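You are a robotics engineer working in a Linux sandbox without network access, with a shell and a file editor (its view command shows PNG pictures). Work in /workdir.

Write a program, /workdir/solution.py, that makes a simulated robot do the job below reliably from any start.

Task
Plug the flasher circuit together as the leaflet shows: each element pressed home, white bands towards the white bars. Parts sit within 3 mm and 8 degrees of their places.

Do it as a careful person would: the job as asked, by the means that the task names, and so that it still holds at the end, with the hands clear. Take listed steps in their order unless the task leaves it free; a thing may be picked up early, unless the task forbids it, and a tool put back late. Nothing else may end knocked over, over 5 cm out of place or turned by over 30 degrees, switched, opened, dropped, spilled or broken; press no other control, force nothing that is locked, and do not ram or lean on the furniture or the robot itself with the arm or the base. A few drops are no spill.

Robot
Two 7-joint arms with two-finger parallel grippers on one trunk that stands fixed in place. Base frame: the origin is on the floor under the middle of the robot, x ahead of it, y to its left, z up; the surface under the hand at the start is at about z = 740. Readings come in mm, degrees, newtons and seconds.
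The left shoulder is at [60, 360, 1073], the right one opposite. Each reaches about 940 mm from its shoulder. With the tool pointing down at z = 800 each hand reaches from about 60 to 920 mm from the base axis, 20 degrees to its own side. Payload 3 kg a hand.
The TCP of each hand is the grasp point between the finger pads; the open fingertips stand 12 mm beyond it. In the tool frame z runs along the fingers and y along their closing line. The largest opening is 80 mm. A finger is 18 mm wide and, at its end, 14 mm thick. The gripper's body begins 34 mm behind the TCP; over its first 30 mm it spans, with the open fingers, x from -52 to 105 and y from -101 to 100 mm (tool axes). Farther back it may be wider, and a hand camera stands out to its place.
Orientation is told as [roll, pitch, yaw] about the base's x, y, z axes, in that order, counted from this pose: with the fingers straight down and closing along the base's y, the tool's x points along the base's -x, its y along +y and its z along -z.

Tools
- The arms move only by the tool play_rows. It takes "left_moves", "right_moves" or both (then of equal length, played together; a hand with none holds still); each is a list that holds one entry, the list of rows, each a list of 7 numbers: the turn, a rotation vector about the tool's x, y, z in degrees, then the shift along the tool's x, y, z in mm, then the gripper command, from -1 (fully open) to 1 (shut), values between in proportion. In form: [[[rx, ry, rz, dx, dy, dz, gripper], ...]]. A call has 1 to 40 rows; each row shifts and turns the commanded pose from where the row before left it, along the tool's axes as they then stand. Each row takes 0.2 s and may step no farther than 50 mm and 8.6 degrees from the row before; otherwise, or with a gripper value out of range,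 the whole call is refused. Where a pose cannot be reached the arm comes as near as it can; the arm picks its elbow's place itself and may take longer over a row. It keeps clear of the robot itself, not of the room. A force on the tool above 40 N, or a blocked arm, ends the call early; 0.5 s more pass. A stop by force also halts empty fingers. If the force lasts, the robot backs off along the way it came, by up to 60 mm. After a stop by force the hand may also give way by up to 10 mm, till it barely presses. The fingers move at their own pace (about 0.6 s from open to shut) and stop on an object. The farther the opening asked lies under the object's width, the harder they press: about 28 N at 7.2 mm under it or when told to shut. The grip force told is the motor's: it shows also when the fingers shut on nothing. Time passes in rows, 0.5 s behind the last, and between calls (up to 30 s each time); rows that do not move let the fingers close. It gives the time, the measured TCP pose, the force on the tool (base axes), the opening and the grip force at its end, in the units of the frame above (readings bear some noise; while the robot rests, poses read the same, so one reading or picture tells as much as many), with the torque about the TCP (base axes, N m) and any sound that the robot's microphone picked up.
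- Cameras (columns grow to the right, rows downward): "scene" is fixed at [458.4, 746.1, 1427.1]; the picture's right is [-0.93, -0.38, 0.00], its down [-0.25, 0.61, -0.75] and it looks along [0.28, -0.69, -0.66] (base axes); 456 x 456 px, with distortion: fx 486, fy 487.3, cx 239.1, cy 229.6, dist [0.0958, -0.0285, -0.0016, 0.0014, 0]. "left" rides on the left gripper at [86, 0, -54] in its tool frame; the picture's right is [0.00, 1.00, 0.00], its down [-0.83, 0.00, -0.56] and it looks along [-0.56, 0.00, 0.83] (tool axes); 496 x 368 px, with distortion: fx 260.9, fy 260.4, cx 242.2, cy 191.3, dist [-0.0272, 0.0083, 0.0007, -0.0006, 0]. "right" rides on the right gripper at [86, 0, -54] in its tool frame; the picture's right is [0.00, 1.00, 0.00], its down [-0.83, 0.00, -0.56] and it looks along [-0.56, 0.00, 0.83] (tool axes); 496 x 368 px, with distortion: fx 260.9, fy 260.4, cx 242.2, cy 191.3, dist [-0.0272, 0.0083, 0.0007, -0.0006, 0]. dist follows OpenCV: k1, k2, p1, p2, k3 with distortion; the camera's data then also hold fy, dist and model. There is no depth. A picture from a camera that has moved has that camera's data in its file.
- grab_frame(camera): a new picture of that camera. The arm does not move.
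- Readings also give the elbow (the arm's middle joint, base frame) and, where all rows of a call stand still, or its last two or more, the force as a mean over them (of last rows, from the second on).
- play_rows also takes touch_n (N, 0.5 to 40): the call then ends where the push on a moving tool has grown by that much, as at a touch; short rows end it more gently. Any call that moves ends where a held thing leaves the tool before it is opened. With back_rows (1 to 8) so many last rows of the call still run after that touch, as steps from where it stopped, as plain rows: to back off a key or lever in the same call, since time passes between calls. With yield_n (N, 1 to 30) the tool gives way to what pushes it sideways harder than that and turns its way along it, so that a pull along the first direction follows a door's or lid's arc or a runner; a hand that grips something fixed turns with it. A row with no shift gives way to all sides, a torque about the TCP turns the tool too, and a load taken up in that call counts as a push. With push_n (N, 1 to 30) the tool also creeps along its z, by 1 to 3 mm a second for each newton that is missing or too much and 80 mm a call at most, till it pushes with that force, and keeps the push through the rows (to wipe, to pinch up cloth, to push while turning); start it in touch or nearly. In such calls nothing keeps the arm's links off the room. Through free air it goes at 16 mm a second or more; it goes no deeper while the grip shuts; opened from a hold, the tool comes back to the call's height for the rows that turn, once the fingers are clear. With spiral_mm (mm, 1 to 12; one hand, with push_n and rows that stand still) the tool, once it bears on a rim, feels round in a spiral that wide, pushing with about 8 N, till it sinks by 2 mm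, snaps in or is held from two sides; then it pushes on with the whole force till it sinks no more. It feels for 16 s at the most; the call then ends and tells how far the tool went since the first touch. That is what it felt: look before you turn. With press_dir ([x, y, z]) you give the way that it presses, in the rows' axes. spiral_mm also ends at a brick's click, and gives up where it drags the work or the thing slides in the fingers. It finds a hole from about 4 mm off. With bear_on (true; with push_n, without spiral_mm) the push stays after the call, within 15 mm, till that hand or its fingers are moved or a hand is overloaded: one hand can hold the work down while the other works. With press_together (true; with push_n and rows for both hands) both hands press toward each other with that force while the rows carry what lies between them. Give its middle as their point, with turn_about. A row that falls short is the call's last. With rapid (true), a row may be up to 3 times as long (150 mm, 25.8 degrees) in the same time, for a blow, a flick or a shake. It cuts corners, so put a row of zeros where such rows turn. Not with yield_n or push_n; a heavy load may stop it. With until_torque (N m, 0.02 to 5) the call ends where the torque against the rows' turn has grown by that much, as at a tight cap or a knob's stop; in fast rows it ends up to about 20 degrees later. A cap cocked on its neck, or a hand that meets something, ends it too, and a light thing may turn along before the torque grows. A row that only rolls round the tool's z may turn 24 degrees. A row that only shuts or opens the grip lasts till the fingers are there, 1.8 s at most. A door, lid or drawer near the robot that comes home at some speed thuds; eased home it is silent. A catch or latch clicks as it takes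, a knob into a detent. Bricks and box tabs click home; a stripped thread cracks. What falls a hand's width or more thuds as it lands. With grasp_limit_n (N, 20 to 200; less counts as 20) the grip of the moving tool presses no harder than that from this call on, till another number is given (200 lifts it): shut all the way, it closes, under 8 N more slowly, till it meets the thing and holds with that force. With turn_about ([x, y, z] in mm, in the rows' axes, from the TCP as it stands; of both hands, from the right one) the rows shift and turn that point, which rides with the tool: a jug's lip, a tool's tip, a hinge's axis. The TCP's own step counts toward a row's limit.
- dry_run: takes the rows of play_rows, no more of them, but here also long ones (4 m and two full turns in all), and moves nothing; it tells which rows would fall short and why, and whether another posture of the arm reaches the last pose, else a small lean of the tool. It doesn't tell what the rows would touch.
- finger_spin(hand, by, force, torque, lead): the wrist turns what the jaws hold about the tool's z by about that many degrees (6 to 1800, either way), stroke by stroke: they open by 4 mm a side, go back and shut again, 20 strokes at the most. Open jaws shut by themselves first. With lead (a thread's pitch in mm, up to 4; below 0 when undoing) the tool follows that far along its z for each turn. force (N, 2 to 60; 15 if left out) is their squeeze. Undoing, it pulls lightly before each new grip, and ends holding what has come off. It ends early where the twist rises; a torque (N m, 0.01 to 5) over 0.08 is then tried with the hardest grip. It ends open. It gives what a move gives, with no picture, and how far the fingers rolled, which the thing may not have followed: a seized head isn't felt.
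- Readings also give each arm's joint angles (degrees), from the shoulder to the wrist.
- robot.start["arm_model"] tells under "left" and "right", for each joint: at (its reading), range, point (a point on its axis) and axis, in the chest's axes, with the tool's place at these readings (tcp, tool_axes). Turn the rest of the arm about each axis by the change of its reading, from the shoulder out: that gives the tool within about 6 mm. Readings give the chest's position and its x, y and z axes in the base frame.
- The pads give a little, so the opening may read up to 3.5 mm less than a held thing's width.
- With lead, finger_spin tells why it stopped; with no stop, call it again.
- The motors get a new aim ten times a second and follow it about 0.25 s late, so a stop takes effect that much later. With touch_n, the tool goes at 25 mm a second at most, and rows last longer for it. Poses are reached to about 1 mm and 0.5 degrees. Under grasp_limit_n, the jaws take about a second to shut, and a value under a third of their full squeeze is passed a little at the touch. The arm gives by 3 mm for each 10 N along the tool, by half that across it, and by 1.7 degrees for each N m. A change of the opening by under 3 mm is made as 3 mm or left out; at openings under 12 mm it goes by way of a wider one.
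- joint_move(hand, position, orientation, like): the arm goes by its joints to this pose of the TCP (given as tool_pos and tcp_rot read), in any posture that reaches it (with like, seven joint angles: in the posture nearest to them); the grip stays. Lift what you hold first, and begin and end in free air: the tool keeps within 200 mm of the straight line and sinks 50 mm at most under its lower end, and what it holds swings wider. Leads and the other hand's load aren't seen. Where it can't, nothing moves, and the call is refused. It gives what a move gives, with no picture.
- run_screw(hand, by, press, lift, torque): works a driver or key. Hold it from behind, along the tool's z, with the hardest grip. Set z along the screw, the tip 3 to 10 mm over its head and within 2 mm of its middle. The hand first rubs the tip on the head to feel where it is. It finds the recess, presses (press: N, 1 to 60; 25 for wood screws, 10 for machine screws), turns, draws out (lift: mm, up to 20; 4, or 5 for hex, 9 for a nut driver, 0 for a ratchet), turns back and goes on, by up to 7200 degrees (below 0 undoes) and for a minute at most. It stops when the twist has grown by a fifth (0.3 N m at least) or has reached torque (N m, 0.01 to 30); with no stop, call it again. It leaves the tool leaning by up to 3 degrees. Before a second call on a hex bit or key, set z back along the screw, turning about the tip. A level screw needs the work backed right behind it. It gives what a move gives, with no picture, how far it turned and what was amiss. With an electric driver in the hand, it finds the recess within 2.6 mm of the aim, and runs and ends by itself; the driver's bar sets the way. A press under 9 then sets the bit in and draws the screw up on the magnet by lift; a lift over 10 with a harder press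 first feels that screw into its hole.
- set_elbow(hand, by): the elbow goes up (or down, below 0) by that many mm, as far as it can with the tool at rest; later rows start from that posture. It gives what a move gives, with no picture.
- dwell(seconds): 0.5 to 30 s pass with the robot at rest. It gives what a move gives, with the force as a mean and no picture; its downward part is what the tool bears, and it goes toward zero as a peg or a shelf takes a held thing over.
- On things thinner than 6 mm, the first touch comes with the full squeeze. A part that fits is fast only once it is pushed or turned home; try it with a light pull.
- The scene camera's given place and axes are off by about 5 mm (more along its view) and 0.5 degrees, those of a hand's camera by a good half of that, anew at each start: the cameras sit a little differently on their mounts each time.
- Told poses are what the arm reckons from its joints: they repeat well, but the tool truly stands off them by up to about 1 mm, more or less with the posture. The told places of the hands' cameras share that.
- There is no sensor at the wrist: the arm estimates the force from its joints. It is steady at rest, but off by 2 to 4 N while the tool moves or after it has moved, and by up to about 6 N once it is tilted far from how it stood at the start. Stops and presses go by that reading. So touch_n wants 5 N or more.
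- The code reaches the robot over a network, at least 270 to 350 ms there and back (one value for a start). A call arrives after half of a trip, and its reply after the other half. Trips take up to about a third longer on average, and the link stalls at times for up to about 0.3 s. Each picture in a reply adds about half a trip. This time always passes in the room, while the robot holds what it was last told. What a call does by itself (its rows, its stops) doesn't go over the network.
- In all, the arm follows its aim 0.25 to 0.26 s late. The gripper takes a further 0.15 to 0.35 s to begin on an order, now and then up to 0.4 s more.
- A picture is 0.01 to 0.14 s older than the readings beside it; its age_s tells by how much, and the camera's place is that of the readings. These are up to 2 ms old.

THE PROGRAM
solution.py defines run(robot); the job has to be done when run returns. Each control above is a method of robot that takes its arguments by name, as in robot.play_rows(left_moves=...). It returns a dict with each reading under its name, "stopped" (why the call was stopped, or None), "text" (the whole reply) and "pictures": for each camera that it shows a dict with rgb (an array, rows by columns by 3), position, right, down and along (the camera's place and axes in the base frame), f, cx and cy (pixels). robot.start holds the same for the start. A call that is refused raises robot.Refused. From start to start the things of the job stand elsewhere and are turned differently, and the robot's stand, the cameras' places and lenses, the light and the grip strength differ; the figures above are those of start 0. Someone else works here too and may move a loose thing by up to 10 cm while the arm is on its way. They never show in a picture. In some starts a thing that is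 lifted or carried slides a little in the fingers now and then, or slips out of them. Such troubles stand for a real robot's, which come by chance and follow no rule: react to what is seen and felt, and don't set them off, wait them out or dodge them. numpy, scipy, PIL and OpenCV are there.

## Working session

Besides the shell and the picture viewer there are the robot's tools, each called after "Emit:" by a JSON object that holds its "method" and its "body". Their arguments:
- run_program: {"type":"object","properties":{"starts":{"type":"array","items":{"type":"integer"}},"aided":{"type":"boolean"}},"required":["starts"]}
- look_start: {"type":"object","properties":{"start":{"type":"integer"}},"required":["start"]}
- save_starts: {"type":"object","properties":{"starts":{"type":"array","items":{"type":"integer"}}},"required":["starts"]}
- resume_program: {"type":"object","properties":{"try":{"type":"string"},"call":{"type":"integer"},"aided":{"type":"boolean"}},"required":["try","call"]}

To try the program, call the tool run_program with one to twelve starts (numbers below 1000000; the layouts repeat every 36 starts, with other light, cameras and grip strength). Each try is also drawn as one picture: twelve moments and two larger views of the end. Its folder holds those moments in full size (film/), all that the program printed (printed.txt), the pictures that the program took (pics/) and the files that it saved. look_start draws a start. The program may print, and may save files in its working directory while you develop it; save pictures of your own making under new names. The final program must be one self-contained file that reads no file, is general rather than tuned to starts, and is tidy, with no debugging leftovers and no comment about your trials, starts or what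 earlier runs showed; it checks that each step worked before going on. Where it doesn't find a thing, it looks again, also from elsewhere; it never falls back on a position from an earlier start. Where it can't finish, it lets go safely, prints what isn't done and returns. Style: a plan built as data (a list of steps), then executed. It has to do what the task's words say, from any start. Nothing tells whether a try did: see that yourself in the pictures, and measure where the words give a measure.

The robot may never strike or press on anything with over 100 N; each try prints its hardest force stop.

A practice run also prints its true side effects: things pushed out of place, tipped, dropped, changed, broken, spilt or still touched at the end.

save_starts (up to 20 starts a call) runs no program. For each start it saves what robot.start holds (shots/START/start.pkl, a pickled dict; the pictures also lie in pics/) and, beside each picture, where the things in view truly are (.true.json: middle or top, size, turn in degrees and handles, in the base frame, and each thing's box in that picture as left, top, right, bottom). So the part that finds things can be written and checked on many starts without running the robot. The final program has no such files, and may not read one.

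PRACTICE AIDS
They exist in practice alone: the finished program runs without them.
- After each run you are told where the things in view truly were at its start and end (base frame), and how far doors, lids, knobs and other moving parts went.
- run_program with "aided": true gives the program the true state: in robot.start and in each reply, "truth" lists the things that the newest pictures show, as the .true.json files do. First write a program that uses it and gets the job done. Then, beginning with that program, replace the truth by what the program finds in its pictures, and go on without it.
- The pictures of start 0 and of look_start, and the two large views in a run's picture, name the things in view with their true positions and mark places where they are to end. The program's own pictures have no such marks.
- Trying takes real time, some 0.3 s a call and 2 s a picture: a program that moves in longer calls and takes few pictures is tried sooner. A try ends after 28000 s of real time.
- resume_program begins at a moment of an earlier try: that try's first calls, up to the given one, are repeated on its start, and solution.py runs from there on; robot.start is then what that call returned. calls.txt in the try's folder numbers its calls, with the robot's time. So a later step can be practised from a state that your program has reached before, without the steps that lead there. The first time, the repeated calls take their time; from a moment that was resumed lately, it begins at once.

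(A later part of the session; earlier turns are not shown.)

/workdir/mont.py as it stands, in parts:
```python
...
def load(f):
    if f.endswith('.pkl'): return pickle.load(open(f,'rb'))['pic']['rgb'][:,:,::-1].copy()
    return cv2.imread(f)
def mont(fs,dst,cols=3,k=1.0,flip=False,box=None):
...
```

```bash
cd /workdir; ls; cat src/10_base.py; cat collect.py
```

```text
__pycache__
ba0.py
bd0.py
collect.py
geo.py
kin0.py
lib0.py
mont.py
pics
runs
shots
solution.py
src
start0
up.py
v
"""Plugs the flasher circuit together in the leaflet's order.

The hand cameras are calibrated on the board's sockets, every element is found by fitting its
shape to several pictures, and a small planner chooses how to bring it upright into the hand
that reaches its place: directly, from hand to hand, or by way of the free table.
Lengths are in mm; poses are 4 x 4 matrices in the base frame.
"""
from dataclasses import dataclass, field

import cv2
import numpy as np
from scipy.optimize import least_squares
from scipy.spatial.transform import Rotation

# ---------------------------------------------------------------- poses

X, Y, Z = np.eye(3)
DOWN = np.diag([-1.0, 1.0, -1.0])


class Trouble(Exception):
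    """A step did not go as it should."""


def pose(rot=None, at=(0, 0, 0)):
    out = np.eye(4)
    if rot is not None:
        out[:3, :3] = rot
    out[:3, 3] = at
    return out


def shift(*at):
    return pose(None, np.ravel(at))


def turn(axis, degrees):
    return pose(Rotation.from_rotvec(np.asarray(axis) * degrees, degrees=True).as_matrix())


def nudge(step):
    """The pose for a shift (mm) and a rotation vector (degrees)."""
    return pose(cv2.Rodrigues(np.radians(step[3:6]))[0], step[:3])


def difference(a, b):
    """The step, in a's axes, that leads from pose a to pose b."""
    d = inv(a) @ b
    return np.r_[d[:3, 3], Rotation.from_matrix(d[:3, :3]).as_rotvec(degrees=True)]


def inv(T):
    return np.linalg.inv(T)


def apply(T, points):
    return points @ T[..., :3, :3].swapaxes(-1, -2) + (T[..., None, :3, 3] if T.ndim > 2 else T[:3, 3])


def unit(v):
    return v / (np.linalg.norm(v, axis=-1, keepdims=True) + 1e-12)


def tool_pose(at, rpy):
    return pose(Rotation.from_euler("xyz", rpy, degrees=True).as_matrix() @ DOWN, at)


def norm(v):
    return np.linalg.norm(v, axis=-1)


# ---------------------------------------------------------------- the arms' kinematics

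class Chain:
    """An arm's joints, from the model that the robot gives. Works on many postures at once."""

    def __init__(self, start, side):
        model = start["arm_model"][side]
        chest = pose(np.array(start["chest axes"]).T, start["chest position"])
        self.zero = np.radians(model["at"])
        self.low, self.high = np.radians(model["range"]).T
        self.axes = unit(np.array(model["axis"]) @ chest[:3, :3].T)
        self.points = apply(chest, np.array(model["point"]))
        self.tool = chest @ pose(Rotation.from_matrix(np.array(model["tool_axes"]).T).as_matrix(), model["tcp"])
        self.cross = np.array([np.cross(np.eye(3), a) for a in self.axes])
        self.sense = np.sign(self.axes[0, 2])

    def forward(self, q):
        """Tool poses, joint axes and joint places."""
        rot, at, axes, points = np.tile(np.eye(3), (len(q), 1, 1)), np.zeros((len(q), 3)), [], []
        for j, K in enumerate(self.cross):
            angle = (q[:, j] - self.zero[j])[:, None, None]
            points.append(rot @ self.points[j] + at)
            axes.append(rot @ self.axes[j])
            rot = rot @ (np.eye(3) + np.sin(angle) * K + (1 - np.cos(angle)) * (K @ K))
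            at = points[-1] - rot @ self.points[j]
        T = np.tile(np.eye(4), (len(q), 1, 1))
        T[:, :3, :3], T[:, :3, 3] = rot, at
        return T @ self.tool, np.stack(axes, 1), np.stack(points, 1)

    def follow(self, q, goals, rounds=8, ease=0.0):
        """Goes from postures q to the goals by least joint motion; ease relaxes the elbow too."""
        low, high = self.low + np.radians([4, 4, 4, 27, 4, 6, 4]), self.high - np.radians([4, 4, 4, 16, 4, 4, 4])
        for k in range(rounds + 1):
            T, axes, points = self.forward(q)
            spin = Rotation.from_matrix(goals[:, :3, :3] @ T[:, :3, :3].swapaxes(1, 2)).as_rotvec()
            error = np.c_[(goals[:, :3, 3] - T[:, :3, 3]) / 300, spin]
            if k == rounds:
                return q, norm(error) < 0.002
            J = np.concatenate([np.cross(axes, T[:, None, :3, 3] - points) / 300, axes], 2)
            pull = np.zeros_like(q)
            if k < rounds - 6:
                edge = np.clip(low + 0.35 - q, 0, None) - np.clip(q - high + 0.35, 0, None)
                pull = ease * (2 * edge * [1, 1, 1, 0, 1, 1, 1] - q * [0, 0, 0.6, 0, 0.1, 0, 0])
            want = error - np.einsum("nji,nj->ni", J, pull)
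            gain = np.linalg.solve(J.swapaxes(1, 2) @ J + 1e-4 * np.eye(6), want[..., None])
            step = (J @ gain)[..., 0] + pull
            step /= np.maximum(1, abs(step).max(1, keepdims=True) / 0.35)
            q = np.clip(q + step, low, high)

    def solve(self, goals):
        """An easy posture for each goal, and its strain (inf where it is out of reach)."""
        goals = np.asarray(goals).reshape(-1, 4, 4)
        if not len(goals):
            return np.zeros((0, 7)), np.zeros(0)
        out = goals[:, :3, 3] - 150 * goals[:, :3, 2] - self.points[0]
        q = np.tile(np.radians([0.0, 25, 0, 110, 0, 55, 0]), (len(goals), 1))
        q[:, 0] = self.sense * np.arctan2(out[:, 1], out[:, 0])
        rest = self.forward(q)[0][:, :3, :3].swapaxes(1, 2) @ goals[:, :3, :3]
        q[:, 6] = np.arctan2(rest[:, 1, 0] - rest[:, 0, 1], rest[:, 0, 0] + rest[:, 1, 1])
        q[:, 6] *= np.sign(self.axes[6] @ self.tool[:3, 2])
        middle = (self.low[6] + self.high[6]) / 2
        q[:, 6] = (q[:, 6] - middle + np.pi) % (2 * np.pi) - np.pi + middle
        other = q.copy()
        other[:, 6] -= 2 * np.pi * np.sign(q[:, 6] - middle)
        q, reached = self.follow(np.clip(np.r_[q, other], self.low, self.high), np.r_[goals, goals], 30, 0.5)
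        strain = np.where(reached, self.strain(q), np.inf).reshape(2, -1)
        best = strain.argmin(0) * len(goals) + np.arange(len(goals))
        return q[best], strain.ravel()[best]

    def strain(self, q):
        room = np.degrees(np.minimum(q - self.low - np.radians([0, 0, 0, 24, 0, 0, 0]), self.high - q))
        return (np.clip(1 - room / 30, 0, None) ** 2).sum(1) + 0.1 * q[:, 2] ** 2


# ---------------------------------------------------------------- pictures

MOUNT = pose(np.array([[0, 1, 0], [-0.8276, 0, -0.5613], [-0.5613, 0, 0.8276]]).T, (86, 0, -54))


class View:
    """A picture with its camera's pose; tool and gap tell where the own fingers hide the scene."""

    def __init__(self, picture, camera=None, tool=None, gap=0.0):
        self.rgb = np.asarray(picture["rgb"])
        self.told = pose(np.array([picture[k] for k in ("right", "down", "along")]).T, picture["position"])
        self.camera = self.told if camera is None else camera
        self.tool, self.gap = tool, gap
        self.focal = np.array([picture["f"], picture.get("fy", picture["f"])], float)
        self.centre = np.array([picture["cx"], picture["cy"]], float)
        self.dist = np.array(picture.get("dist", np.zeros(5)), float)
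        self.size = np.array(self.rgb.shape[1::-1])

    def project(self, points, camera=None):
        camera = self.camera if camera is None else camera
        local = (points - camera[:3, 3]) @ camera[:3, :3]
        depth = np.maximum(local[..., 2], 1e-3)
        x, y = np.clip(local[..., 0] / depth, -2, 2), np.clip(local[..., 1] / depth, -2, 2)
        k1, k2, p1, p2, k3 = self.dist
        r2 = np.minimum(x * x + y * y, 2)
        radial = 1 + r2 * (k1 + r2 * (k2 + r2 * k3))
        u = x * radial + 2 * p1 * x * y + p2 * (r2 + 2 * x * x)
        v = y * radial + 2 * p2 * x * y + p1 * (r2 + 2 * y * y)
        return np.stack([u, v], -1) * self.focal + self.centre

    def rays(self, pixels):
        K = np.array([[self.focal[0], 0, self.centre[0]], [0, self.focal[1], self.centre[1]], [0, 0, 1]])
        flat = cv2.undistortPoints(np.asarray(pixels, float).reshape(-1, 1, 2), K, self.dist)[:, 0]
        return unit(np.c_[flat, np.ones(len(flat))] @ self.camera[:3, :3].T)

    def inside(self, pixels, border=2):
        return ((pixels >= border) & (pixels <= self.size - 1 - border)).all(-1)


def sample(image, pixels, mode=cv2.INTER_LINEAR):
    """The image's values at pixel places of any shape."""
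    flat = pixels.reshape(-1, 2).astype(np.float32)
    count = len(flat)
    flat = np.r_[flat, np.zeros((-count % 512, 2), np.float32)].reshape(-1, 512, 2)
    values = cv2.remap(image, flat, None, mode, borderMode=cv2.BORDER_REPLICATE)
    return values.reshape(-1, *image.shape[2:])[:count].reshape(pixels.shape[:-1] + image.shape[2:])
import sys
sys.path.insert(0,'/workdir')
exec(open('/workdir/src/10_base.py').read())
import pickle,time
PL=[(45,80,0),(45,-78,0),(-25,48,1),(115,48,1),(22,48,1),(68,48,1),(10,-22,0),(80,-22,0),(-25,-54,1),(115,-54,1),(-25,2,1),(115,2,1),(-70,78,0),(-112,48,1),(-112,-14,1),(-70,-78,0)]
S=np.array([(v+s*9.5*a,-u-s*9.5*(1-a)) for u,v,a in PL for s in(-1,1)]+[(-54,25),(-54,-115)])
def coarse(views):
    acc=0
    xs,ys=np.meshgrid(np.arange(400,1000,2.),np.arange(-400,400,2.))
    for v in views:
        uv=v.project(np.stack([xs,ys,770+0*xs],-1))
        g=np.log(sample(cv2.GaussianBlur(v.rgb.min(2).astype(np.float32),(0,0),.7),uv)+10)
        s=np.clip(cv2.GaussianBlur(g,(0,0),1.5)-cv2.GaussianBlur(g,(0,0),3.5),-.1,.2)*v.inside(uv)
        a=sum(s[75+y:325+y,60+x:240+x] for x,y in (S/2).round().astype(int))/34
        acc=acc+cv2.dilate(a.astype(np.float32),np.ones((5,5)))
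    acc=cv2.GaussianBlur(acc,(0,0),2)
    y,x=np.unravel_index(acc.argmax(),acc.shape)
    return np.array([520+2*x,-250+2*y,770.]),acc.max()
def aim(target,dist,rpy):
    T=tool_pose((0,0,0),rpy);cam=T@MOUNT
    T[:3,3]=target-dist*cam[:3,2]-cam[:3,3];return T
def run(robot):
    st=robot.start;ch={h:Chain(st,h) for h in('left','right')};last=[st];out=[];t0=time.time()
    def go(h,T):
        q,s=ch[h].solve(T)
        if not np.isfinite(s[0]): print('unreach',h,T[:3,3].round());return False
        try: last[0]=robot.joint_move(hand=h,position=T[:3,3].tolist(),orientation=Rotation.from_matrix(T[:3,:3]@DOWN).as_euler('xyz',degrees=True).tolist(),like=np.degrees(q[0]).tolist())
        except robot.Refused as e: print('refused',h,T[:3,3].round(),e);return False
        if last[0]['stopped']: print(last[0]['stopped'])
        return True
    def snap(h,tag):
        r=robot.grab_frame(camera=h);d={k:v for k,v in last[0].items() if k not in('pictures','text')}
        d.update(pic=r['pictures'][h],cam=h,tag=tag,truth=r.get('truth'));out.append(d);return View(d['pic'])
    vs=[]
    for h,s in(('left',1),('right',-1)):
        go(h,tool_pose((540,200*s,1000),(0,0,-25*s)));vs.append(snap(h,'over'))
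    c,sc=coarse(vs);print(c,sc)
    go('right',tool_pose((430,-350,1000),(0,0,0)))
    for h,s in(('left',1),('right',-1)):
        for tg,d,rpy in[((-10,20*s),230,(0,10,-10*s)),((-30,40*s),210,(0,5,45*s)),((-30,20*s),200,(0,-20,0)),((-30,30*s),170,(0,8,-80*s)),((-20,20*s),210,(-30*s,5,0))]:
            if go(h,aim(c+[*tg,0],d,rpy)): snap(h,'cal')
        for tg,d,rpy in[((110,80*s),270,(0,0,-15*s)),((100,270*s),270,(0,5,0)),((50,270*s),260,(0,5,-70*s)),((-50,280*s),260,(0,22,0)),((-120,270*s),260,(0,10,60*s)),((-200,260*s),260,(0,25,0)),((-200,70*s),260,(0,25,0)),((-180,90*s),260,(0,10,-80*s))]:
            if go(h,aim(c+[*tg,-24],d,rpy)): snap(h,'survey')
        go(h,tool_pose((430,350*s,1000),(0,0,0)))
    snap('scene','scene')
    pickle.dump({'start':st,'snaps':out,'coarse':c},open('data.pkl','wb'));print(last[0]['time_s'],time.time()-t0)
```

```bash
cd /workdir; cat geo.py mont.py ba0.py lib0.py; ls runs
```

```text
import numpy as np,cv2,pickle
from lib0 import rot_of,rpy_of,Rot
def L(f): return pickle.load(open(f,'rb'))
def proj(pic,P):
    P=np.asarray(P,float);d=P-np.array(pic['position'])
    z=d@np.array(pic['along']);x=d@np.array(pic['right'])/z;y=d@np.array(pic['down'])/z
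    k1,k2,p1,p2,k3=pic['dist'];r2=x*x+y*y;s=1+k1*r2+k2*r2*r2+k3*r2**3
    u=x*s+2*p1*x*y+p2*(r2+2*x*x);v=y*s+p1*(r2+2*y*y)+2*p2*x*y
    return np.stack([pic['f']*u+pic['cx'],pic['fy']*v+pic['cy']],-1)
def rays(pic,uv):
    K=np.array([[pic['f'],0,pic['cx']],[0,pic['fy'],pic['cy']],[0,0,1]])
    q=cv2.undistortPoints(np.asarray(uv,float).reshape(-1,1,2),K,np.array(pic['dist'],float)).reshape(-1,2)
    d=q[:,:1]*pic['right']+q[:,1:]*pic['down']+pic['along']
    return d/np.linalg.norm(d,axis=1,keepdims=True)
def onz(pic,uv,z):
    d=rays(pic,uv);o=np.array(pic['position']);return o+d*((z-o[2])/d[:,2:])
def rect(pic,o,ex,ey,xr,yr,k=4,grid=10):
    xs=np.arange(xr[0],xr[1],1/k);ys=np.arange(yr[0],yr[1],1/k)
    X,Y=np.meshgrid(xs,ys)
    P=np.array(o)+X[...,None]*np.array(ex)+Y[...,None]*np.array(ey)
    uv=proj(pic,P).astype(np.float32)
    im=cv2.remap(pic['rgb'][:,:,::-1].copy(),uv[...,0],uv[...,1],cv2.INTER_CUBIC)
    if grid:
        o2=im.copy()
        for x in range(int(np.ceil(xr[0]/grid))*grid,int(xr[1]),grid):
            u=int(round((x-xr[0])*k));cv2.line(o2,(u,0),(u,9999),(0,255,0) if x else (0,0,255),1);cv2.putText(im,str(x),(u+1,10),0,0.33,(0,0,255),1);cv2.putText(o2,str(x),(u+1,10),0,0.33,(0,0,255),1)
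        for y in range(int(np.ceil(yr[0]/grid))*grid,int(yr[1]),grid):
            v=int(round((y-yr[0])*k));cv2.line(o2,(0,v),(9999,v),(0,255,0) if y else (0,0,255),1);cv2.putText(im,str(y),(0,v-1),0,0.33,(0,0,255),1);cv2.putText(o2,str(y),(0,v-1),0,0.33,(0,0,255),1)
        im=cv2.addWeighted(im,0.7,o2,0.3,0)
    return im
import sys,cv2,pickle,glob,numpy as np
def load(f):
    if f.endswith('.pkl'): return pickle.load(open(f,'rb'))['pic']['rgb'][:,:,::-1].copy()
    return cv2.imread(f)
def mont(fs,dst,cols=3,k=1.0,flip=False,box=None):
    ims=[]
    for f in fs:
        im=load(f) if isinstance(f,str) else f
        if box: im=im[box[1]:box[3],box[0]:box[2]]
        if flip: im=im[::-1,::-1].copy()
        im=cv2.resize(im,None,fx=k,fy=k,interpolation=cv2.INTER_CUBIC)
        if isinstance(f,str): cv2.putText(im,f.split('/')[-1][:-4][-22:],(3,14),0,0.45,(0,0,255),1)
        ims.append(im)
    H=max(i.shape[0] for i in ims);W=max(i.shape[1] for i in ims)
    ims=[cv2.copyMakeBorder(i,0,H-i.shape[0],0,W-i.shape[1],0) for i in ims]
    while len(ims)%cols: ims.append(np.zeros_like(ims[0]))
    cv2.imwrite(dst,np.vstack([np.hstack(ims[r:r+cols]) for r in range(0,len(ims),cols)]))
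if __name__=='__main__':
    a=sys.argv
    mont(a[5:],a[1],int(a[2]),float(a[3]),a[4]=='1')
from geo import *
import glob
from scipy.optimize import least_squares
fs=sorted(glob.glob('runs/005_start0/snap*board*'))+['runs/004_start0/snap_001_left.pkl'][:0]
S=np.array([(36.8, 79.5), (56.0, 79.5), (-81.0, 77.5), (-61.5, 77.5), (-114.2, 56.5), (-25.2, 56.5), (23.0, 56.5), (70.0, 56.5), (118.2, 56.5), (23.0, 37.2), (70.0, 37.2), (118.2, 37.2), (-114.5, 37.0), (-25.2, 37.0), (-25.2, 9.5), (118.5, 9.5), (-114.5, -7.0), (-25.2, -10.0), (118.5, -10.0), (0.8, -24.8), (20.2, -24.8), (72.8, -24.8), (92.2, -24.8), (-114.8, -26.5), (-25.5, -47.8), (118.5, -47.8), (-25.5, -57.8), (118.5, -57.8), (-25.5, -67.8), (118.5, -67.8), (-81.5, -82.5), (-62.0, -82.5), (36.8, -82.5), (56.2, -82.5)])
obs=[]
for f in fs:
    d=L(f);pic=d['pic']
    im=rect(pic,[700,75,770],[0,-1,0],[-1,0,0],(-150,150),(-110,110),4,0)
    g=im.min(2).astype(np.float32)
    k=np.zeros((49,49),np.float32);yy,xx=np.mgrid[-24:25,-24:25];r=np.hypot(xx,yy)/4
    k[(r>2.6)&(r<4.2)]=1;k/=k.sum();k2=((r<2)|((r>5)&(r<6))).astype(np.float32);k-=k2/k2.sum()
    s=cv2.filter2D(np.log(g+10),-1,cv2.GaussianBlur(k,(0,0),1.5))
    ys,xs=np.nonzero((s==cv2.dilate(s,np.ones((21,21))))&(s>0.45))
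    ok=(ys>0)&(xs>0)&(ys<s.shape[0]-1)&(xs<s.shape[1]-1);ys=ys[ok];xs=xs[ok]
    dx=0.5*(s[ys,xs-1]-s[ys,xs+1])/(s[ys,xs-1]+s[ys,xs+1]-2*s[ys,xs]);dy=0.5*(s[ys-1,xs]-s[ys+1,xs])/(s[ys-1,xs]+s[ys+1,xs]-2*s[ys,xs])
    q=np.stack([(xs+dx)/4-150,110-(ys+dy)/4],1)
    if len(q)<4: continue
    Sx=S*(0.957 if d['cam']=='right' else 1)+([0,3] if d['cam']=='right' else 0)
    D=np.linalg.norm(q[:,None]-Sx,axis=2);j=D.argmin(1);ok=D.min(1)<5
    if ok.sum()<4: continue
    P=np.stack([700+q[ok,1],75-q[ok,0],770+0*q[ok,0]],1)
    obs.append((d,j[ok],proj(pic,P)))
    print(f[-16:],d['cam'],ok.sum())
def corr(pic,c,e):
    M=np.stack([pic['right'],pic['down'],pic['along']],1);p=dict(pic)
    p['position']=pic['position']+M@c[:3]+e[:3];M=Rot.from_rotvec(e[3:],degrees=True).as_matrix()@M@Rot.from_rotvec(c[3:6],degrees=True).as_matrix()
    p['right'],p['down'],p['along']=M.T;p['f']=pic['f']*(1+c[6]/100);p['fy']=pic['fy']*(1+c[6]/100);p['cx']=pic['cx']+c[7];p['cy']=pic['cy']+c[8];return p
def res(x,show=False):
    Q=x[:68].reshape(-1,2);C={'left':x[68:77],'right':x[77:86]};E=x[86:].reshape(-1,6)
    P=np.stack([700+Q[:,1],75-Q[:,0],770+0*Q[:,0]],1);r=[]
    for (d,j,uv),e in zip(obs,E):
        r.append((proj(corr(d['pic'],C[d['cam']],e),P[j])-uv).ravel()/0.1)
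        if show: print(d['cam'],r[-1].std().round(2)*0.1,e.round(2))
    r+=[(E/[.5,.5,.5,.1,.1,.1]).ravel(),C['left']/[3,3,6,.5,.5,.5,2,3,3],C['right']/[3,3,6,.5,.5,.5,2,3,3]]
    return np.concatenate(r)
x=least_squares(res,np.r_[S.ravel(),np.zeros(18+6*len(obs))],loss='soft_l1').x
res(x,True);print(x[68:86].reshape(2,-1).round(2));print(x[:68].reshape(-1,2).round(2).tolist())
import numpy as np, cv2, pickle, os, time
from scipy.spatial.transform import Rotation as Rot
R0=np.diag([-1.,1,-1])
def rot_of(rpy): return Rot.from_euler('xyz',rpy,degrees=True).as_matrix()@R0
def rpy_of(R): return Rot.from_matrix(R@R0).as_euler('xyz',degrees=True)
class Bot:
    def __init__(s,robot):
        s.r=robot; s.last=robot.start; s.grip={'left':-1.,'right':-1.}; s.n=0
    def pose(s,h): return np.array(s.last[h+'_tool_pos'],float),rot_of(s.last[h+'_tcp_rot'])
    def rows(s,h,p,R,step=40,turn=7,g=None,frm=None):
        p0,Rs=frm or s.pose(h)
        rv=Rot.from_matrix(Rs.T@R).as_rotvec(degrees=True)
        n=int(max(1,np.ceil(np.linalg.norm(p-p0)/step),np.ceil(np.linalg.norm(rv)/turn)))
        out=[];Rc=Rs
        for i in range(n):
            out.append(list(rv/n)+list(Rc.T@(p-p0)/n)+[s.grip[h] if g is None else g])
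            Rc=Rc@Rot.from_rotvec(rv/n,degrees=True).as_matrix()
        return [[float(x) for x in r] for r in out]
    def play(s,h,rows,**k):
        for i in range(0,len(rows),40):
            s.last=s.r.play_rows(**{h+'_moves':[rows[i:i+40]]},**k)
            if s.last['stopped']: print('STOPPED',s.last['stopped']); break
        s.grip[h]=rows[-1][6]
        return s.last
    def move(s,h,p,R,step=40,turn=7,g=None,**k):
        p=np.array(p,float)
        if np.shape(R)==(3,): R=rot_of(R)
        r=s.play(h,s.rows(h,p,R,step,turn,g),**k)
        q,Q=s.pose(h)
        print('move',h,p.round(1),rpy_of(R).round(1),'err',(q-p).round(1),Rot.from_matrix(Q@R.T).as_rotvec(degrees=True).round(2),'F',r[h+'_wrist_force'],'gap',r[h+'_finger_gap'],'t',r['time_s'])
        return r
    def snap(s,c,name=None):
        r=s.r.grab_frame(camera=c); pic=r['pictures'][c]
        s.n+=1
        d={k:v for k,v in s.last.items() if k not in('pictures','text')}; d['truth']=r.get('truth'); d['pic']=pic; d['cam']=c
        pickle.dump(d,open(f'snap_{s.n:03d}_{name or c}.pkl','wb'))
        return pic
class Arm:
    def __init__(s,b,h,g=-1):
        s.b=b;s.h=h;s.p,s.R=b.pose(h);b.grip[h]=g;s.t0=time.time()
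    def sync(s): s.p,s.R=s.b.pose(s.h)
    def show(s,tag=''):
        r=s.b.last;h=s.h
        print(tag,h[0],r[h+'_tool_pos'],r[h+'_tcp_rot'],'F',r[h+'_wrist_force'],'T',r[h+'_ft_torque'],'gap',r[h+'_finger_gap'],r[h+'_grasp_force'],'t',r['time_s'],r['stopped'],[(k,v) for k,v in r.items() if k not in s.b.r.start and k!='truth' and 'joints allow' not in k and 'mean force' not in k and 'force' not in k and 'tool' not in k],'wall',round(time.time()-s.t0,1))
        return r
    def go(s,p,R=None,step=40,turn=8,g=None,tag='go',**k):
        p=np.array(p,float);R=s.R if R is None else rot_of(R) if np.shape(R)==(3,) else R
        s.b.play(s.h,s.b.rows(s.h,p,R,step,turn,g,(s.p,s.R)),**k);s.p,s.R=p,R
        if s.b.last['stopped'] or 'push_n' in k: s.sync()
        return s.show(tag)
    def grip(s,gap,**k):
        s.b.play(s.h,[[0,0,0,0,0,0,1-gap/40]],**k);return s.show('grip')
def TT(R,p):
    T=np.eye(4);T[:3,:3]=rot_of(R) if np.shape(R)==(3,) else R;T[:3,3]=p;return T
inv=np.linalg.inv
def goT(a,T,**k): return a.go(T[:3,3],T[:3,:3],**k)
def back(T,d): return T@TT(np.eye(3),[0,0,-d])
002_start1
004_start0
005_start0
006_start0
007_start0
008_start0
009_start0
009_start2
009_start3
```

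Emit:
{"method": "run_program", "body": {"starts": [0,1,2,3], "aided": true}}

```text
start 0: the program ran to its end; ended at 93 s after 60 calls; force stops 0; side effects: none; picture: runs/010_start0/film.png
truly, at the start (base frame, mm): supply block middle [854.0, 390.0, 760.0], turned -45.0 degrees; fuse element middle [837.0, -61.0, 755.0], turned -11.0 degrees; key element middle [533.0, 59.0, 752.0], turned 9.0 degrees; diode element middle [738.0, -227.0, 755.0], turned -3.0 degrees; small resistor element middle [578.0, 382.0, 755.0], turned -71.0 degrees; small resistor element middle [744.0, -125.0, 765.0], turned -90.0 degrees; large resistor element middle [834.0, 177.0, 755.0], turned 30.0 degrees; large resistor element middle [647.0, -246.0, 755.0], turned -32.0 degrees; green lamp element middle [676.0, 275.0, 768.0], turned -90.0 degrees; capacitor element middle [729.0, 385.0, 755.0], turned 73.0 degrees; capacitor element middle [818.0, -125.0, 767.0], turned 0.0 degrees; transistor element middle [790.0, -169.0, 755.0], turned 148.0 degrees; transistor element middle [837.0, 232.0, 755.0], turned -110.0 degrees; link plug middle [858.0, 112.0, 752.0], turned -49.0 degrees; link plug middle [595.0, -93.0, 752.0], turned 173.0 degrees; orange club t-shirt middle [700.0, -420.0, 779.0], its own corners (two of the hem, then the upper outer ends) [[724.0, -461.0, 745.0], [687.0, -422.0, 745.0], [727.0, -310.0, 745.0], [732.0, -389.0, 745.0]], the middle of its top edge [719.0, -398.0, 811.0], 16% lying open
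truly, at the end (base frame, mm): supply block middle [854.0, 390.0, 760.0], turned -45.0 degrees; fuse element middle [837.0, -61.0, 755.0], turned -11.0 degrees; key element middle [533.0, 59.0, 752.0], turned 9.0 degrees; diode element middle [738.0, -227.0, 755.0], turned -3.0 degrees; small resistor element middle [578.0, 382.0, 755.0], turned -71.0 degrees; small resistor element middle [744.0, -125.0, 765.0], turned -90.0 degrees; large resistor element middle [834.0, 177.0, 755.0], turned 30.0 degrees; large resistor element middle [647.0, -246.0, 755.0], turned -32.0 degrees; red lamp element middle [499.0, -176.0, 749.0], turned 92.0 degrees; green lamp element middle [676.0, 275.0, 768.0], turned -90.0 degrees; capacitor element middle [729.0, 385.0, 755.0], turned 73.0 degrees; capacitor element middle [818.0, -125.0, 767.0], turned 0.0 degrees; transistor element middle [790.0, -169.0, 755.0], turned 148.0 degrees; transistor element middle [837.0, 232.0, 755.0], turned -110.0 degrees; link plug middle [858.0, 112.0, 752.0], turned -49.0 degrees; link plug middle [595.0, -93.0, 752.0], turned 173.0 degrees
[698.  74. 770.] 0.29336235
92.8 124.52431845664978

start 1: the program ran to its end; ended at 87 s after 60 calls; force stops 0; side effects: none; picture: runs/010_start1/film.png
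truly, at the start (base frame, mm): supply block middle [861.0, 216.0, 760.0], turned -41.0 degrees; fuse element middle [727.0, -192.0, 755.0], turned -107.0 degrees; key element middle [584.0, 149.0, 752.0], turned -170.0 degrees; diode element middle [800.0, -374.0, 752.0], turned -155.0 degrees; small resistor element middle [587.0, 12.0, 753.0], turned -158.0 degrees; small resistor element middle [794.0, -225.0, 765.0], turned -90.0 degrees; large resistor element middle [792.0, 142.0, 755.0], turned 121.0 degrees; large resistor element middle [727.0, -260.0, 755.0], turned -54.0 degrees; red lamp element middle [617.0, -180.0, 755.0], turned 91.0 degrees; green lamp element middle [726.0, 175.0, 768.0], turned -90.0 degrees; capacitor element middle [729.0, 222.0, 755.0], turned 95.0 degrees; capacitor element middle [882.0, 40.0, 755.0], turned 85.0 degrees; transistor element middle [826.0, -310.0, 767.0], turned 177.0 degrees; transistor element middle [893.0, 120.0, 755.0], turned -144.0 degrees; link plug middle [727.0, 285.0, 752.0], turned 120.0 degrees; link plug middle [593.0, 99.0, 750.0], turned 40.0 degrees
truly, at the end (base frame, mm): supply block middle [861.0, 216.0, 760.0], turned -41.0 degrees; fuse element middle [727.0, -192.0, 755.0], turned -107.0 degrees; key element middle [584.0, 149.0, 752.0], turned -170.0 degrees; diode element middle [800.0, -374.0, 752.0], turned -155.0 degrees; small resistor element middle [587.0, 12.0, 753.0], turned -158.0 degrees; small resistor element middle [794.0, -225.0, 765.0], turned -90.0 degrees; large resistor element middle [792.0, 142.0, 755.0], turned 121.0 degrees; large resistor element middle [727.0, -260.0, 755.0], turned -54.0 degrees; red lamp element middle [617.0, -180.0, 755.0], turned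 91.0 degrees; green lamp element middle [726.0, 175.0, 768.0], turned -90.0 degrees; capacitor element middle [729.0, 222.0, 755.0], turned 95.0 degrees; capacitor element middle [882.0, 40.0, 755.0], turned 85.0 degrees; transistor element middle [826.0, -310.0, 767.0], turned 177.0 degrees; transistor element middle [893.0, 120.0, 755.0], turned -144.0 degrees; link plug middle [727.0, 285.0, 752.0], turned 120.0 degrees; link plug middle [593.0, 99.0, 750.0], turned 40.0 degrees
[750. -24. 770.] 0.30247736
86.1 122.5534884929657

start 2: the program ran to its end; ended at 88 s after 60 calls; force stops 0; side effects: none; picture: runs/010_start2/film.png
truly, at the start (base frame, mm): supply block middle [669.0, 272.0, 763.0], turned -179.0 degrees; fuse element middle [608.0, -233.0, 766.0], turned 141.0 degrees; key element middle [511.0, 189.0, 755.0], turned -111.0 degrees; diode element middle [791.0, -293.0, 765.0], turned 35.0 degrees; small resistor element middle [498.0, 285.0, 755.0], turned -177.0 degrees; small resistor element middle [686.0, -191.0, 755.0], turned 53.0 degrees; large resistor element middle [694.0, 175.0, 765.0], turned -90.0 degrees; large resistor element middle [763.0, -354.0, 755.0], turned -82.0 degrees; red lamp element middle [457.0, -87.0, 749.0], turned -162.0 degrees; green lamp element middle [595.0, 170.0, 768.0], turned 50.0 degrees; capacitor element middle [728.0, 290.0, 755.0], turned 173.0 degrees; capacitor element middle [768.0, -225.0, 767.0], turned 0.0 degrees; transistor element middle [617.0, -343.0, 755.0], turned -76.0 degrees; transistor element middle [793.0, 1.0, 755.0], turned -27.0 degrees; link plug middle [696.0, 224.0, 752.0], turned 0.0 degrees; link plug middle [359.0, -293.0, 746.0], turned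 90.0 degrees
truly, at the end (base frame, mm): supply block middle [669.0, 272.0, 763.0], turned -179.0 degrees; fuse element middle [608.0, -233.0, 766.0], turned 141.0 degrees; key element middle [511.0, 189.0, 755.0], turned -111.0 degrees; diode element middle [791.0, -293.0, 765.0], turned 35.0 degrees; small resistor element middle [498.0, 285.0, 755.0], turned -177.0 degrees; small resistor element middle [686.0, -191.0, 755.0], turned 53.0 degrees; large resistor element middle [694.0, 175.0, 765.0], turned -90.0 degrees; large resistor element middle [763.0, -354.0, 755.0], turned -82.0 degrees; red lamp element middle [457.0, -87.0, 749.0], turned -162.0 degrees; green lamp element middle [595.0, 170.0, 768.0], turned 50.0 degrees; capacitor element middle [728.0, 290.0, 755.0], turned 173.0 degrees; capacitor element middle [768.0, -225.0, 767.0], turned 0.0 degrees; transistor element middle [617.0, -343.0, 755.0], turned -76.0 degrees; transistor element middle [793.0, 1.0, 755.0], turned -27.0 degrees; link plug middle [696.0, 224.0, 752.0], turned 0.0 degrees; link plug middle [359.0, -293.0, 746.0], turned 90.0 degrees
[648. -22. 770.] 0.29463947
87.1 122.44899082183838

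start 3: the program ran to its end; ended at 92 s after 60 calls; force stops 0; side effects: none; picture: runs/010_start3/film.png
truly, at the start (base frame, mm): supply block middle [804.0, 355.0, 762.0], turned -23.0 degrees; fuse element middle [626.0, -175.0, 766.0], turned 90.0 degrees; key element middle [511.0, 159.0, 755.0], turned 29.0 degrees; diode element middle [615.0, -294.0, 755.0], turned 155.0 degrees; small resistor element middle [454.0, 113.0, 749.0], turned -75.0 degrees; small resistor element middle [694.0, -175.0, 765.0], turned -90.0 degrees; large resistor element middle [792.0, 141.0, 755.0], turned 169.0 degrees; large resistor element middle [603.0, -217.0, 755.0], turned 173.0 degrees; red lamp element middle [488.0, -294.0, 753.0], turned -180.0 degrees; green lamp element middle [626.0, 225.0, 768.0], turned -90.0 degrees; capacitor element middle [690.0, 262.0, 755.0], turned 77.0 degrees; capacitor element middle [773.0, -139.0, 755.0], turned -179.0 degrees; transistor element middle [711.0, -277.0, 755.0], turned -78.0 degrees; transistor element middle [758.0, 196.0, 755.0], turned -179.0 degrees; link plug middle [788.0, 267.0, 752.0], turned 174.0 degrees; link plug middle [519.0, -150.0, 752.0], turned -168.0 degrees
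truly, at the end (base frame, mm): supply block middle [804.0, 355.0, 762.0], turned -23.0 degrees; fuse element middle [626.0, -175.0, 766.0], turned 90.0 degrees; key element middle [511.0, 159.0, 755.0], turned 29.0 degrees; diode element middle [615.0, -294.0, 755.0], turned 155.0 degrees; small resistor element middle [454.0, 113.0, 749.0], turned -75.0 degrees; small resistor element middle [694.0, -175.0, 765.0], turned -90.0 degrees; large resistor element middle [792.0, 141.0, 755.0], turned 169.0 degrees; large resistor element middle [603.0, -217.0, 755.0], turned 173.0 degrees; red lamp element middle [488.0, -294.0, 753.0], turned -180.0 degrees; green lamp element middle [626.0, 225.0, 768.0], turned -90.0 degrees; capacitor element middle [690.0, 262.0, 755.0], turned 77.0 degrees; capacitor element middle [773.0, -139.0, 755.0], turned -179.0 degrees; transistor element middle [711.0, -277.0, 755.0], turned -78.0 degrees; transistor element middle [758.0, 196.0, 755.0], turned -179.0 degrees; link plug middle [788.0, 267.0, 752.0], turned 174.0 degrees; link plug middle [519.0, -150.0, 752.0], turned -168.0 degrees
[650.  24. 770.] 0.31341007
91.5 126.02361989021301
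```

```bash
cd /workdir; python3 -c "
import pickle
d=pickle.load(open('runs/010_start3/data.pkl','rb'))
for s in d['snaps']: print(s['cam'],s['tag'],len(s['truth']),end='; ')
print()
for t in d['snaps'][8]['truth']: print(t)
print(d['snaps'][8].keys()); print({k:v for k,v in d['snaps'][8]['pic'].items() if k!='rgb'})
"; cat shots/3/pics/*scene.true.json | head -60; du -sh runs/010_start3; df -h /workdir | tail -1
```

```text
left over 16; right over 16; left cal 16; left cal 16; left cal 16; left cal 16; left cal 16; left survey 16; left survey 16; left survey 16; left survey 16; left survey 16; left survey 16; left survey 16; left survey 16; right cal 16; right cal 16; right cal 16; right cal 16; right cal 16; right survey 16; right survey 16; right survey 16; right survey 16; right survey 16; right survey 16; right survey 16; right survey 16; scene scene 16; 
{'name': 'supply block', 'centre': [804.0, 355.0, 762.0], 'size': [28.0, 54.0, 33.0], 'yaw': -23.0, 'tilt': 0, 'foot_top_z': [746.0, 779.0]}
{'name': 'fuse element', 'centre': [626.0, -175.0, 766.0], 'size': [18.0, 36.0, 36.0], 'yaw': 90.0, 'tilt': 0, 'foot_top_z': [747.0, 784.0]}
{'name': 'key element', 'centre': [511.0, 159.0, 755.0], 'size': [36.0, 18.0, 38.0], 'yaw': 29.0, 'tilt': 90, 'foot_top_z': [746.0, 764.0]}
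{'name': 'diode element', 'centre': [615.0, -294.0, 755.0], 'size': [36.0, 18.0, 35.0], 'yaw': 155.0, 'tilt': 90, 'foot_top_z': [746.0, 764.0]}
{'name': 'small resistor element', 'centre': [454.0, 113.0, 749.0], 'size': [18.0, 36.0, 35.0], 'yaw': -75.0, 'tilt': 90, 'foot_top_z': [740.0, 758.0]}
{'name': 'small resistor element', 'centre': [694.0, -175.0, 765.0], 'size': [18.0, 36.0, 35.0], 'yaw': -90.0, 'tilt': 0, 'foot_top_z': [747.0, 782.0]}
{'name': 'large resistor element', 'centre': [792.0, 141.0, 755.0], 'size': [18.0, 36.0, 35.0], 'yaw': 169.0, 'tilt': 90, 'foot_top_z': [746.0, 764.0]}
{'name': 'large resistor element', 'centre': [603.0, -217.0, 755.0], 'size': [18.0, 36.0, 35.0], 'yaw': 173.0, 'tilt': 90, 'foot_top_z': [746.0, 764.0]}
{'name': 'red lamp element', 'centre': [488.0, -294.0, 753.0], 'size': [18.0, 36.0, 41.0], 'yaw': -180.0, 'tilt': 100, 'foot_top_z': [738.0, 767.0]}
{'name': 'green lamp element', 'centre': [626.0, 225.0, 768.0], 'size': [18.0, 36.0, 41.0], 'yaw': -90.0, 'tilt': 0, 'foot_top_z': [747.0, 788.0]}
{'name': 'capacitor element', 'centre': [690.0, 262.0, 755.0], 'size': [36.0, 18.0, 40.0], 'yaw': 77.0, 'tilt': 90, 'foot_top_z': [746.0, 764.0]}
{'name': 'capacitor element', 'centre': [773.0, -139.0, 755.0], 'size': [36.0, 18.0, 40.0], 'yaw': -179.0, 'tilt': 90, 'foot_top_z': [746.0, 764.0]}
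{'name': 'transistor element', 'centre': [711.0, -277.0, 755.0], 'size': [18.0, 36.0, 38.0], 'yaw': -78.0, 'tilt': 90, 'foot_top_z': [746.0, 764.0]}
{'name': 'transistor element', 'centre': [758.0, 196.0, 755.0], 'size': [18.0, 36.0, 38.0], 'yaw': -179.0, 'tilt': 90, 'foot_top_z': [746.0, 764.0]}
{'name': 'link plug', 'centre': [788.0, 267.0, 752.0], 'size': [31.0, 12.0, 31.0], 'yaw': 174.0, 'tilt': 90, 'foot_top_z': [746.0, 758.0]}
{'name': 'link plug', 'centre': [519.0, -150.0, 752.0], 'size': [31.0, 12.0, 31.0], 'yaw': -168.0, 'tilt': 90, 'foot_top_z': [746.0, 758.0]}
dict_keys(['stopped', 'time_s', 'left_tool_pos', 'left_tcp_rot', 'left_wrist_force', 'left_ft_torque', 'left_finger_gap', 'left_grasp_force', 'left_joint angles', 'left_elbow', 'right_tool_pos', 'right_tcp_rot', 'right_wrist_force', 'right_ft_torque', 'right_finger_gap', 'right_grasp_force', 'right_joint angles', 'right_elbow', 'chest position', 'chest axes', 'truth', 'pic', 'cam', 'tag'])
{'position': array([617.4, 293.5, 981.4]), 'right': array([ 0.0015,  1.    , -0.0016]), 'down': array([ 8.726e-01, -6.000e-04,  4.885e-01]), 'along': array([ 0.4885, -0.0021, -0.8726]), 'f': 260.9, 'cx': 242.2, 'cy': 191.3, 'fy': 260.4, 'dist': array([-0.0272,  0.0083,  0.0007, -0.0006,  0.    ]), 'model': 'radial', 'age_s': 0.11}
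{"time_s": 0.0, "things": [{"name": "supply block", "centre": [804.0, 355.0, 762.0], "size": [28.0, 54.0, 33.0], "yaw": -23.0, "tilt": 0, "foot_top_z": [746.0, 779.0], "box": [110, 261, 133, 278]}, {"name": "fuse element", "centre": [626.0, -175.0, 766.0], "size": [18.0, 36.0, 36.0], "yaw": 90.0, "tilt": 0, "foot_top_z": [747.0, 784.0], "box": [294, 207, 308, 219]}, {"name": "key element", "centre": [511.0, 159.0, 755.0], "size": [36.0, 18.0, 38.0], "yaw": 29.0, "tilt": 90, "foot_top_z": [746.0, 764.0], "box": [250, 279, 265, 291]}, {"name": "diode element", "centre": [615.0, -294.0, 755.0], "size": [36.0, 18.0, 35.0], "yaw": 155.0, "tilt": 90, "foot_top_z": [746.0, 764.0], "box": [320, 198, 334, 209]}, {"name": "small resistor element", "centre": [454.0, 113.0, 749.0], "size": [18.0, 36.0, 35.0], "yaw": -75.0, "tilt": 90, "foot_top_z": [740.0, 758.0], "box": [278, 283, 294, 296]}, {"name": "small resistor element", "centre": [694.0, -175.0, 765.0], "size": [18.0, 36.0, 35.0], "yaw": -90.0, "tilt": 0, "foot_top_z": [747.0, 782.0], "box": [277, 199, 289, 210]}, {"name": "large resistor element", "centre": [792.0, 141.0, 755.0], "size": [18.0, 36.0, 35.0], "yaw": 169.0, "tilt": 90, "foot_top_z": [746.0, 764.0], "box": [176, 234, 191, 246]}, {"name": "large resistor element", "centre": [603.0, -217.0, 755.0], "size": [18.0, 36.0, 35.0], "yaw": 173.0, "tilt": 90, "foot_top_z": [746.0, 764.0], "box": [308, 208, 322, 219]}, {"name": "red lamp element", "centre": [488.0, -294.0, 753.0], "size": [18.0, 36.0, 41.0], "yaw": -180.0, "tilt": 100, "foot_top_z": [738.0, 767.0], "box": [356, 212, 369, 225]}, {"name": "green lamp element", "centre": [626.0, 225.0, 768.0], "size": [18.0, 36.0, 41.0], "yaw": -90.0, "tilt": 0, "foot_top_z": [747.0, 788.0], "box": [199, 267, 214, 281]}, {"name":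 "capacitor element", "centre": [690.0, 262.0, 755.0], "size": [36.0, 18.0, 40.0], "yaw": 77.0, "tilt": 90, "foot_top_z": [746.0, 764.0], "box": [170, 268, 186, 281]}, {"name": "capacitor element", "centre": [773.0, -139.0, 755.0], "size": [36.0, 18.0, 40.0], "yaw": -179.0, "tilt": 90, "foot_top_z": [746.0, 764.0], "box": [248, 199, 262, 209]}, {"name": "transistor element", "centre": [711.0, -277.0, 755.0], "size": [18.0, 36.0, 38.0], "yaw": -78.0, "tilt": 90, "foot_top_z": [746.0, 764.0], "box": [292, 190, 305, 199]}, {"name": "transistor element", "centre": [758.0, 196.0, 755.0], "size": [18.0, 36.0, 38.0], "yaw": -179.0, "tilt": 90, "foot_top_z": [746.0, 764.0], "box": [171, 246, 186, 258]}, {"name": "link plug", "centre": [788.0, 267.0, 752.0], "size": [31.0, 12.0, 31.0], "yaw": 174.0, "tilt": 90, "foot_top_z": [746.0, 758.0], "box": [144, 257, 159, 267]}, {"name": "link plug", "centre": [519.0, -150.0, 752.0], "size": [31.0, 12.0, 31.0], "yaw": -168.0, "tilt": 90, "foot_top_z": [746.0, 758.0], "box": [319, 231, 331, 241]}]}29M	runs/010_start3
/dev/vda        252G  1.7G   80G   3% /
```

```bash
cd /workdir; python3 -c "
import pickle,mont
d=pickle.load(open('runs/010_start3/data.pkl','rb'))
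ims=[s['pic']['rgb'][::-1,::-1,::-1].copy() for s in d['snaps'] if s['tag'] in('over','survey')]
mont.mont(ims[:9],'v/a.png',3,1.0);mont.mont(ims[9:],'v/b.png',3,1.0)
"
```

```text
(no output)
```

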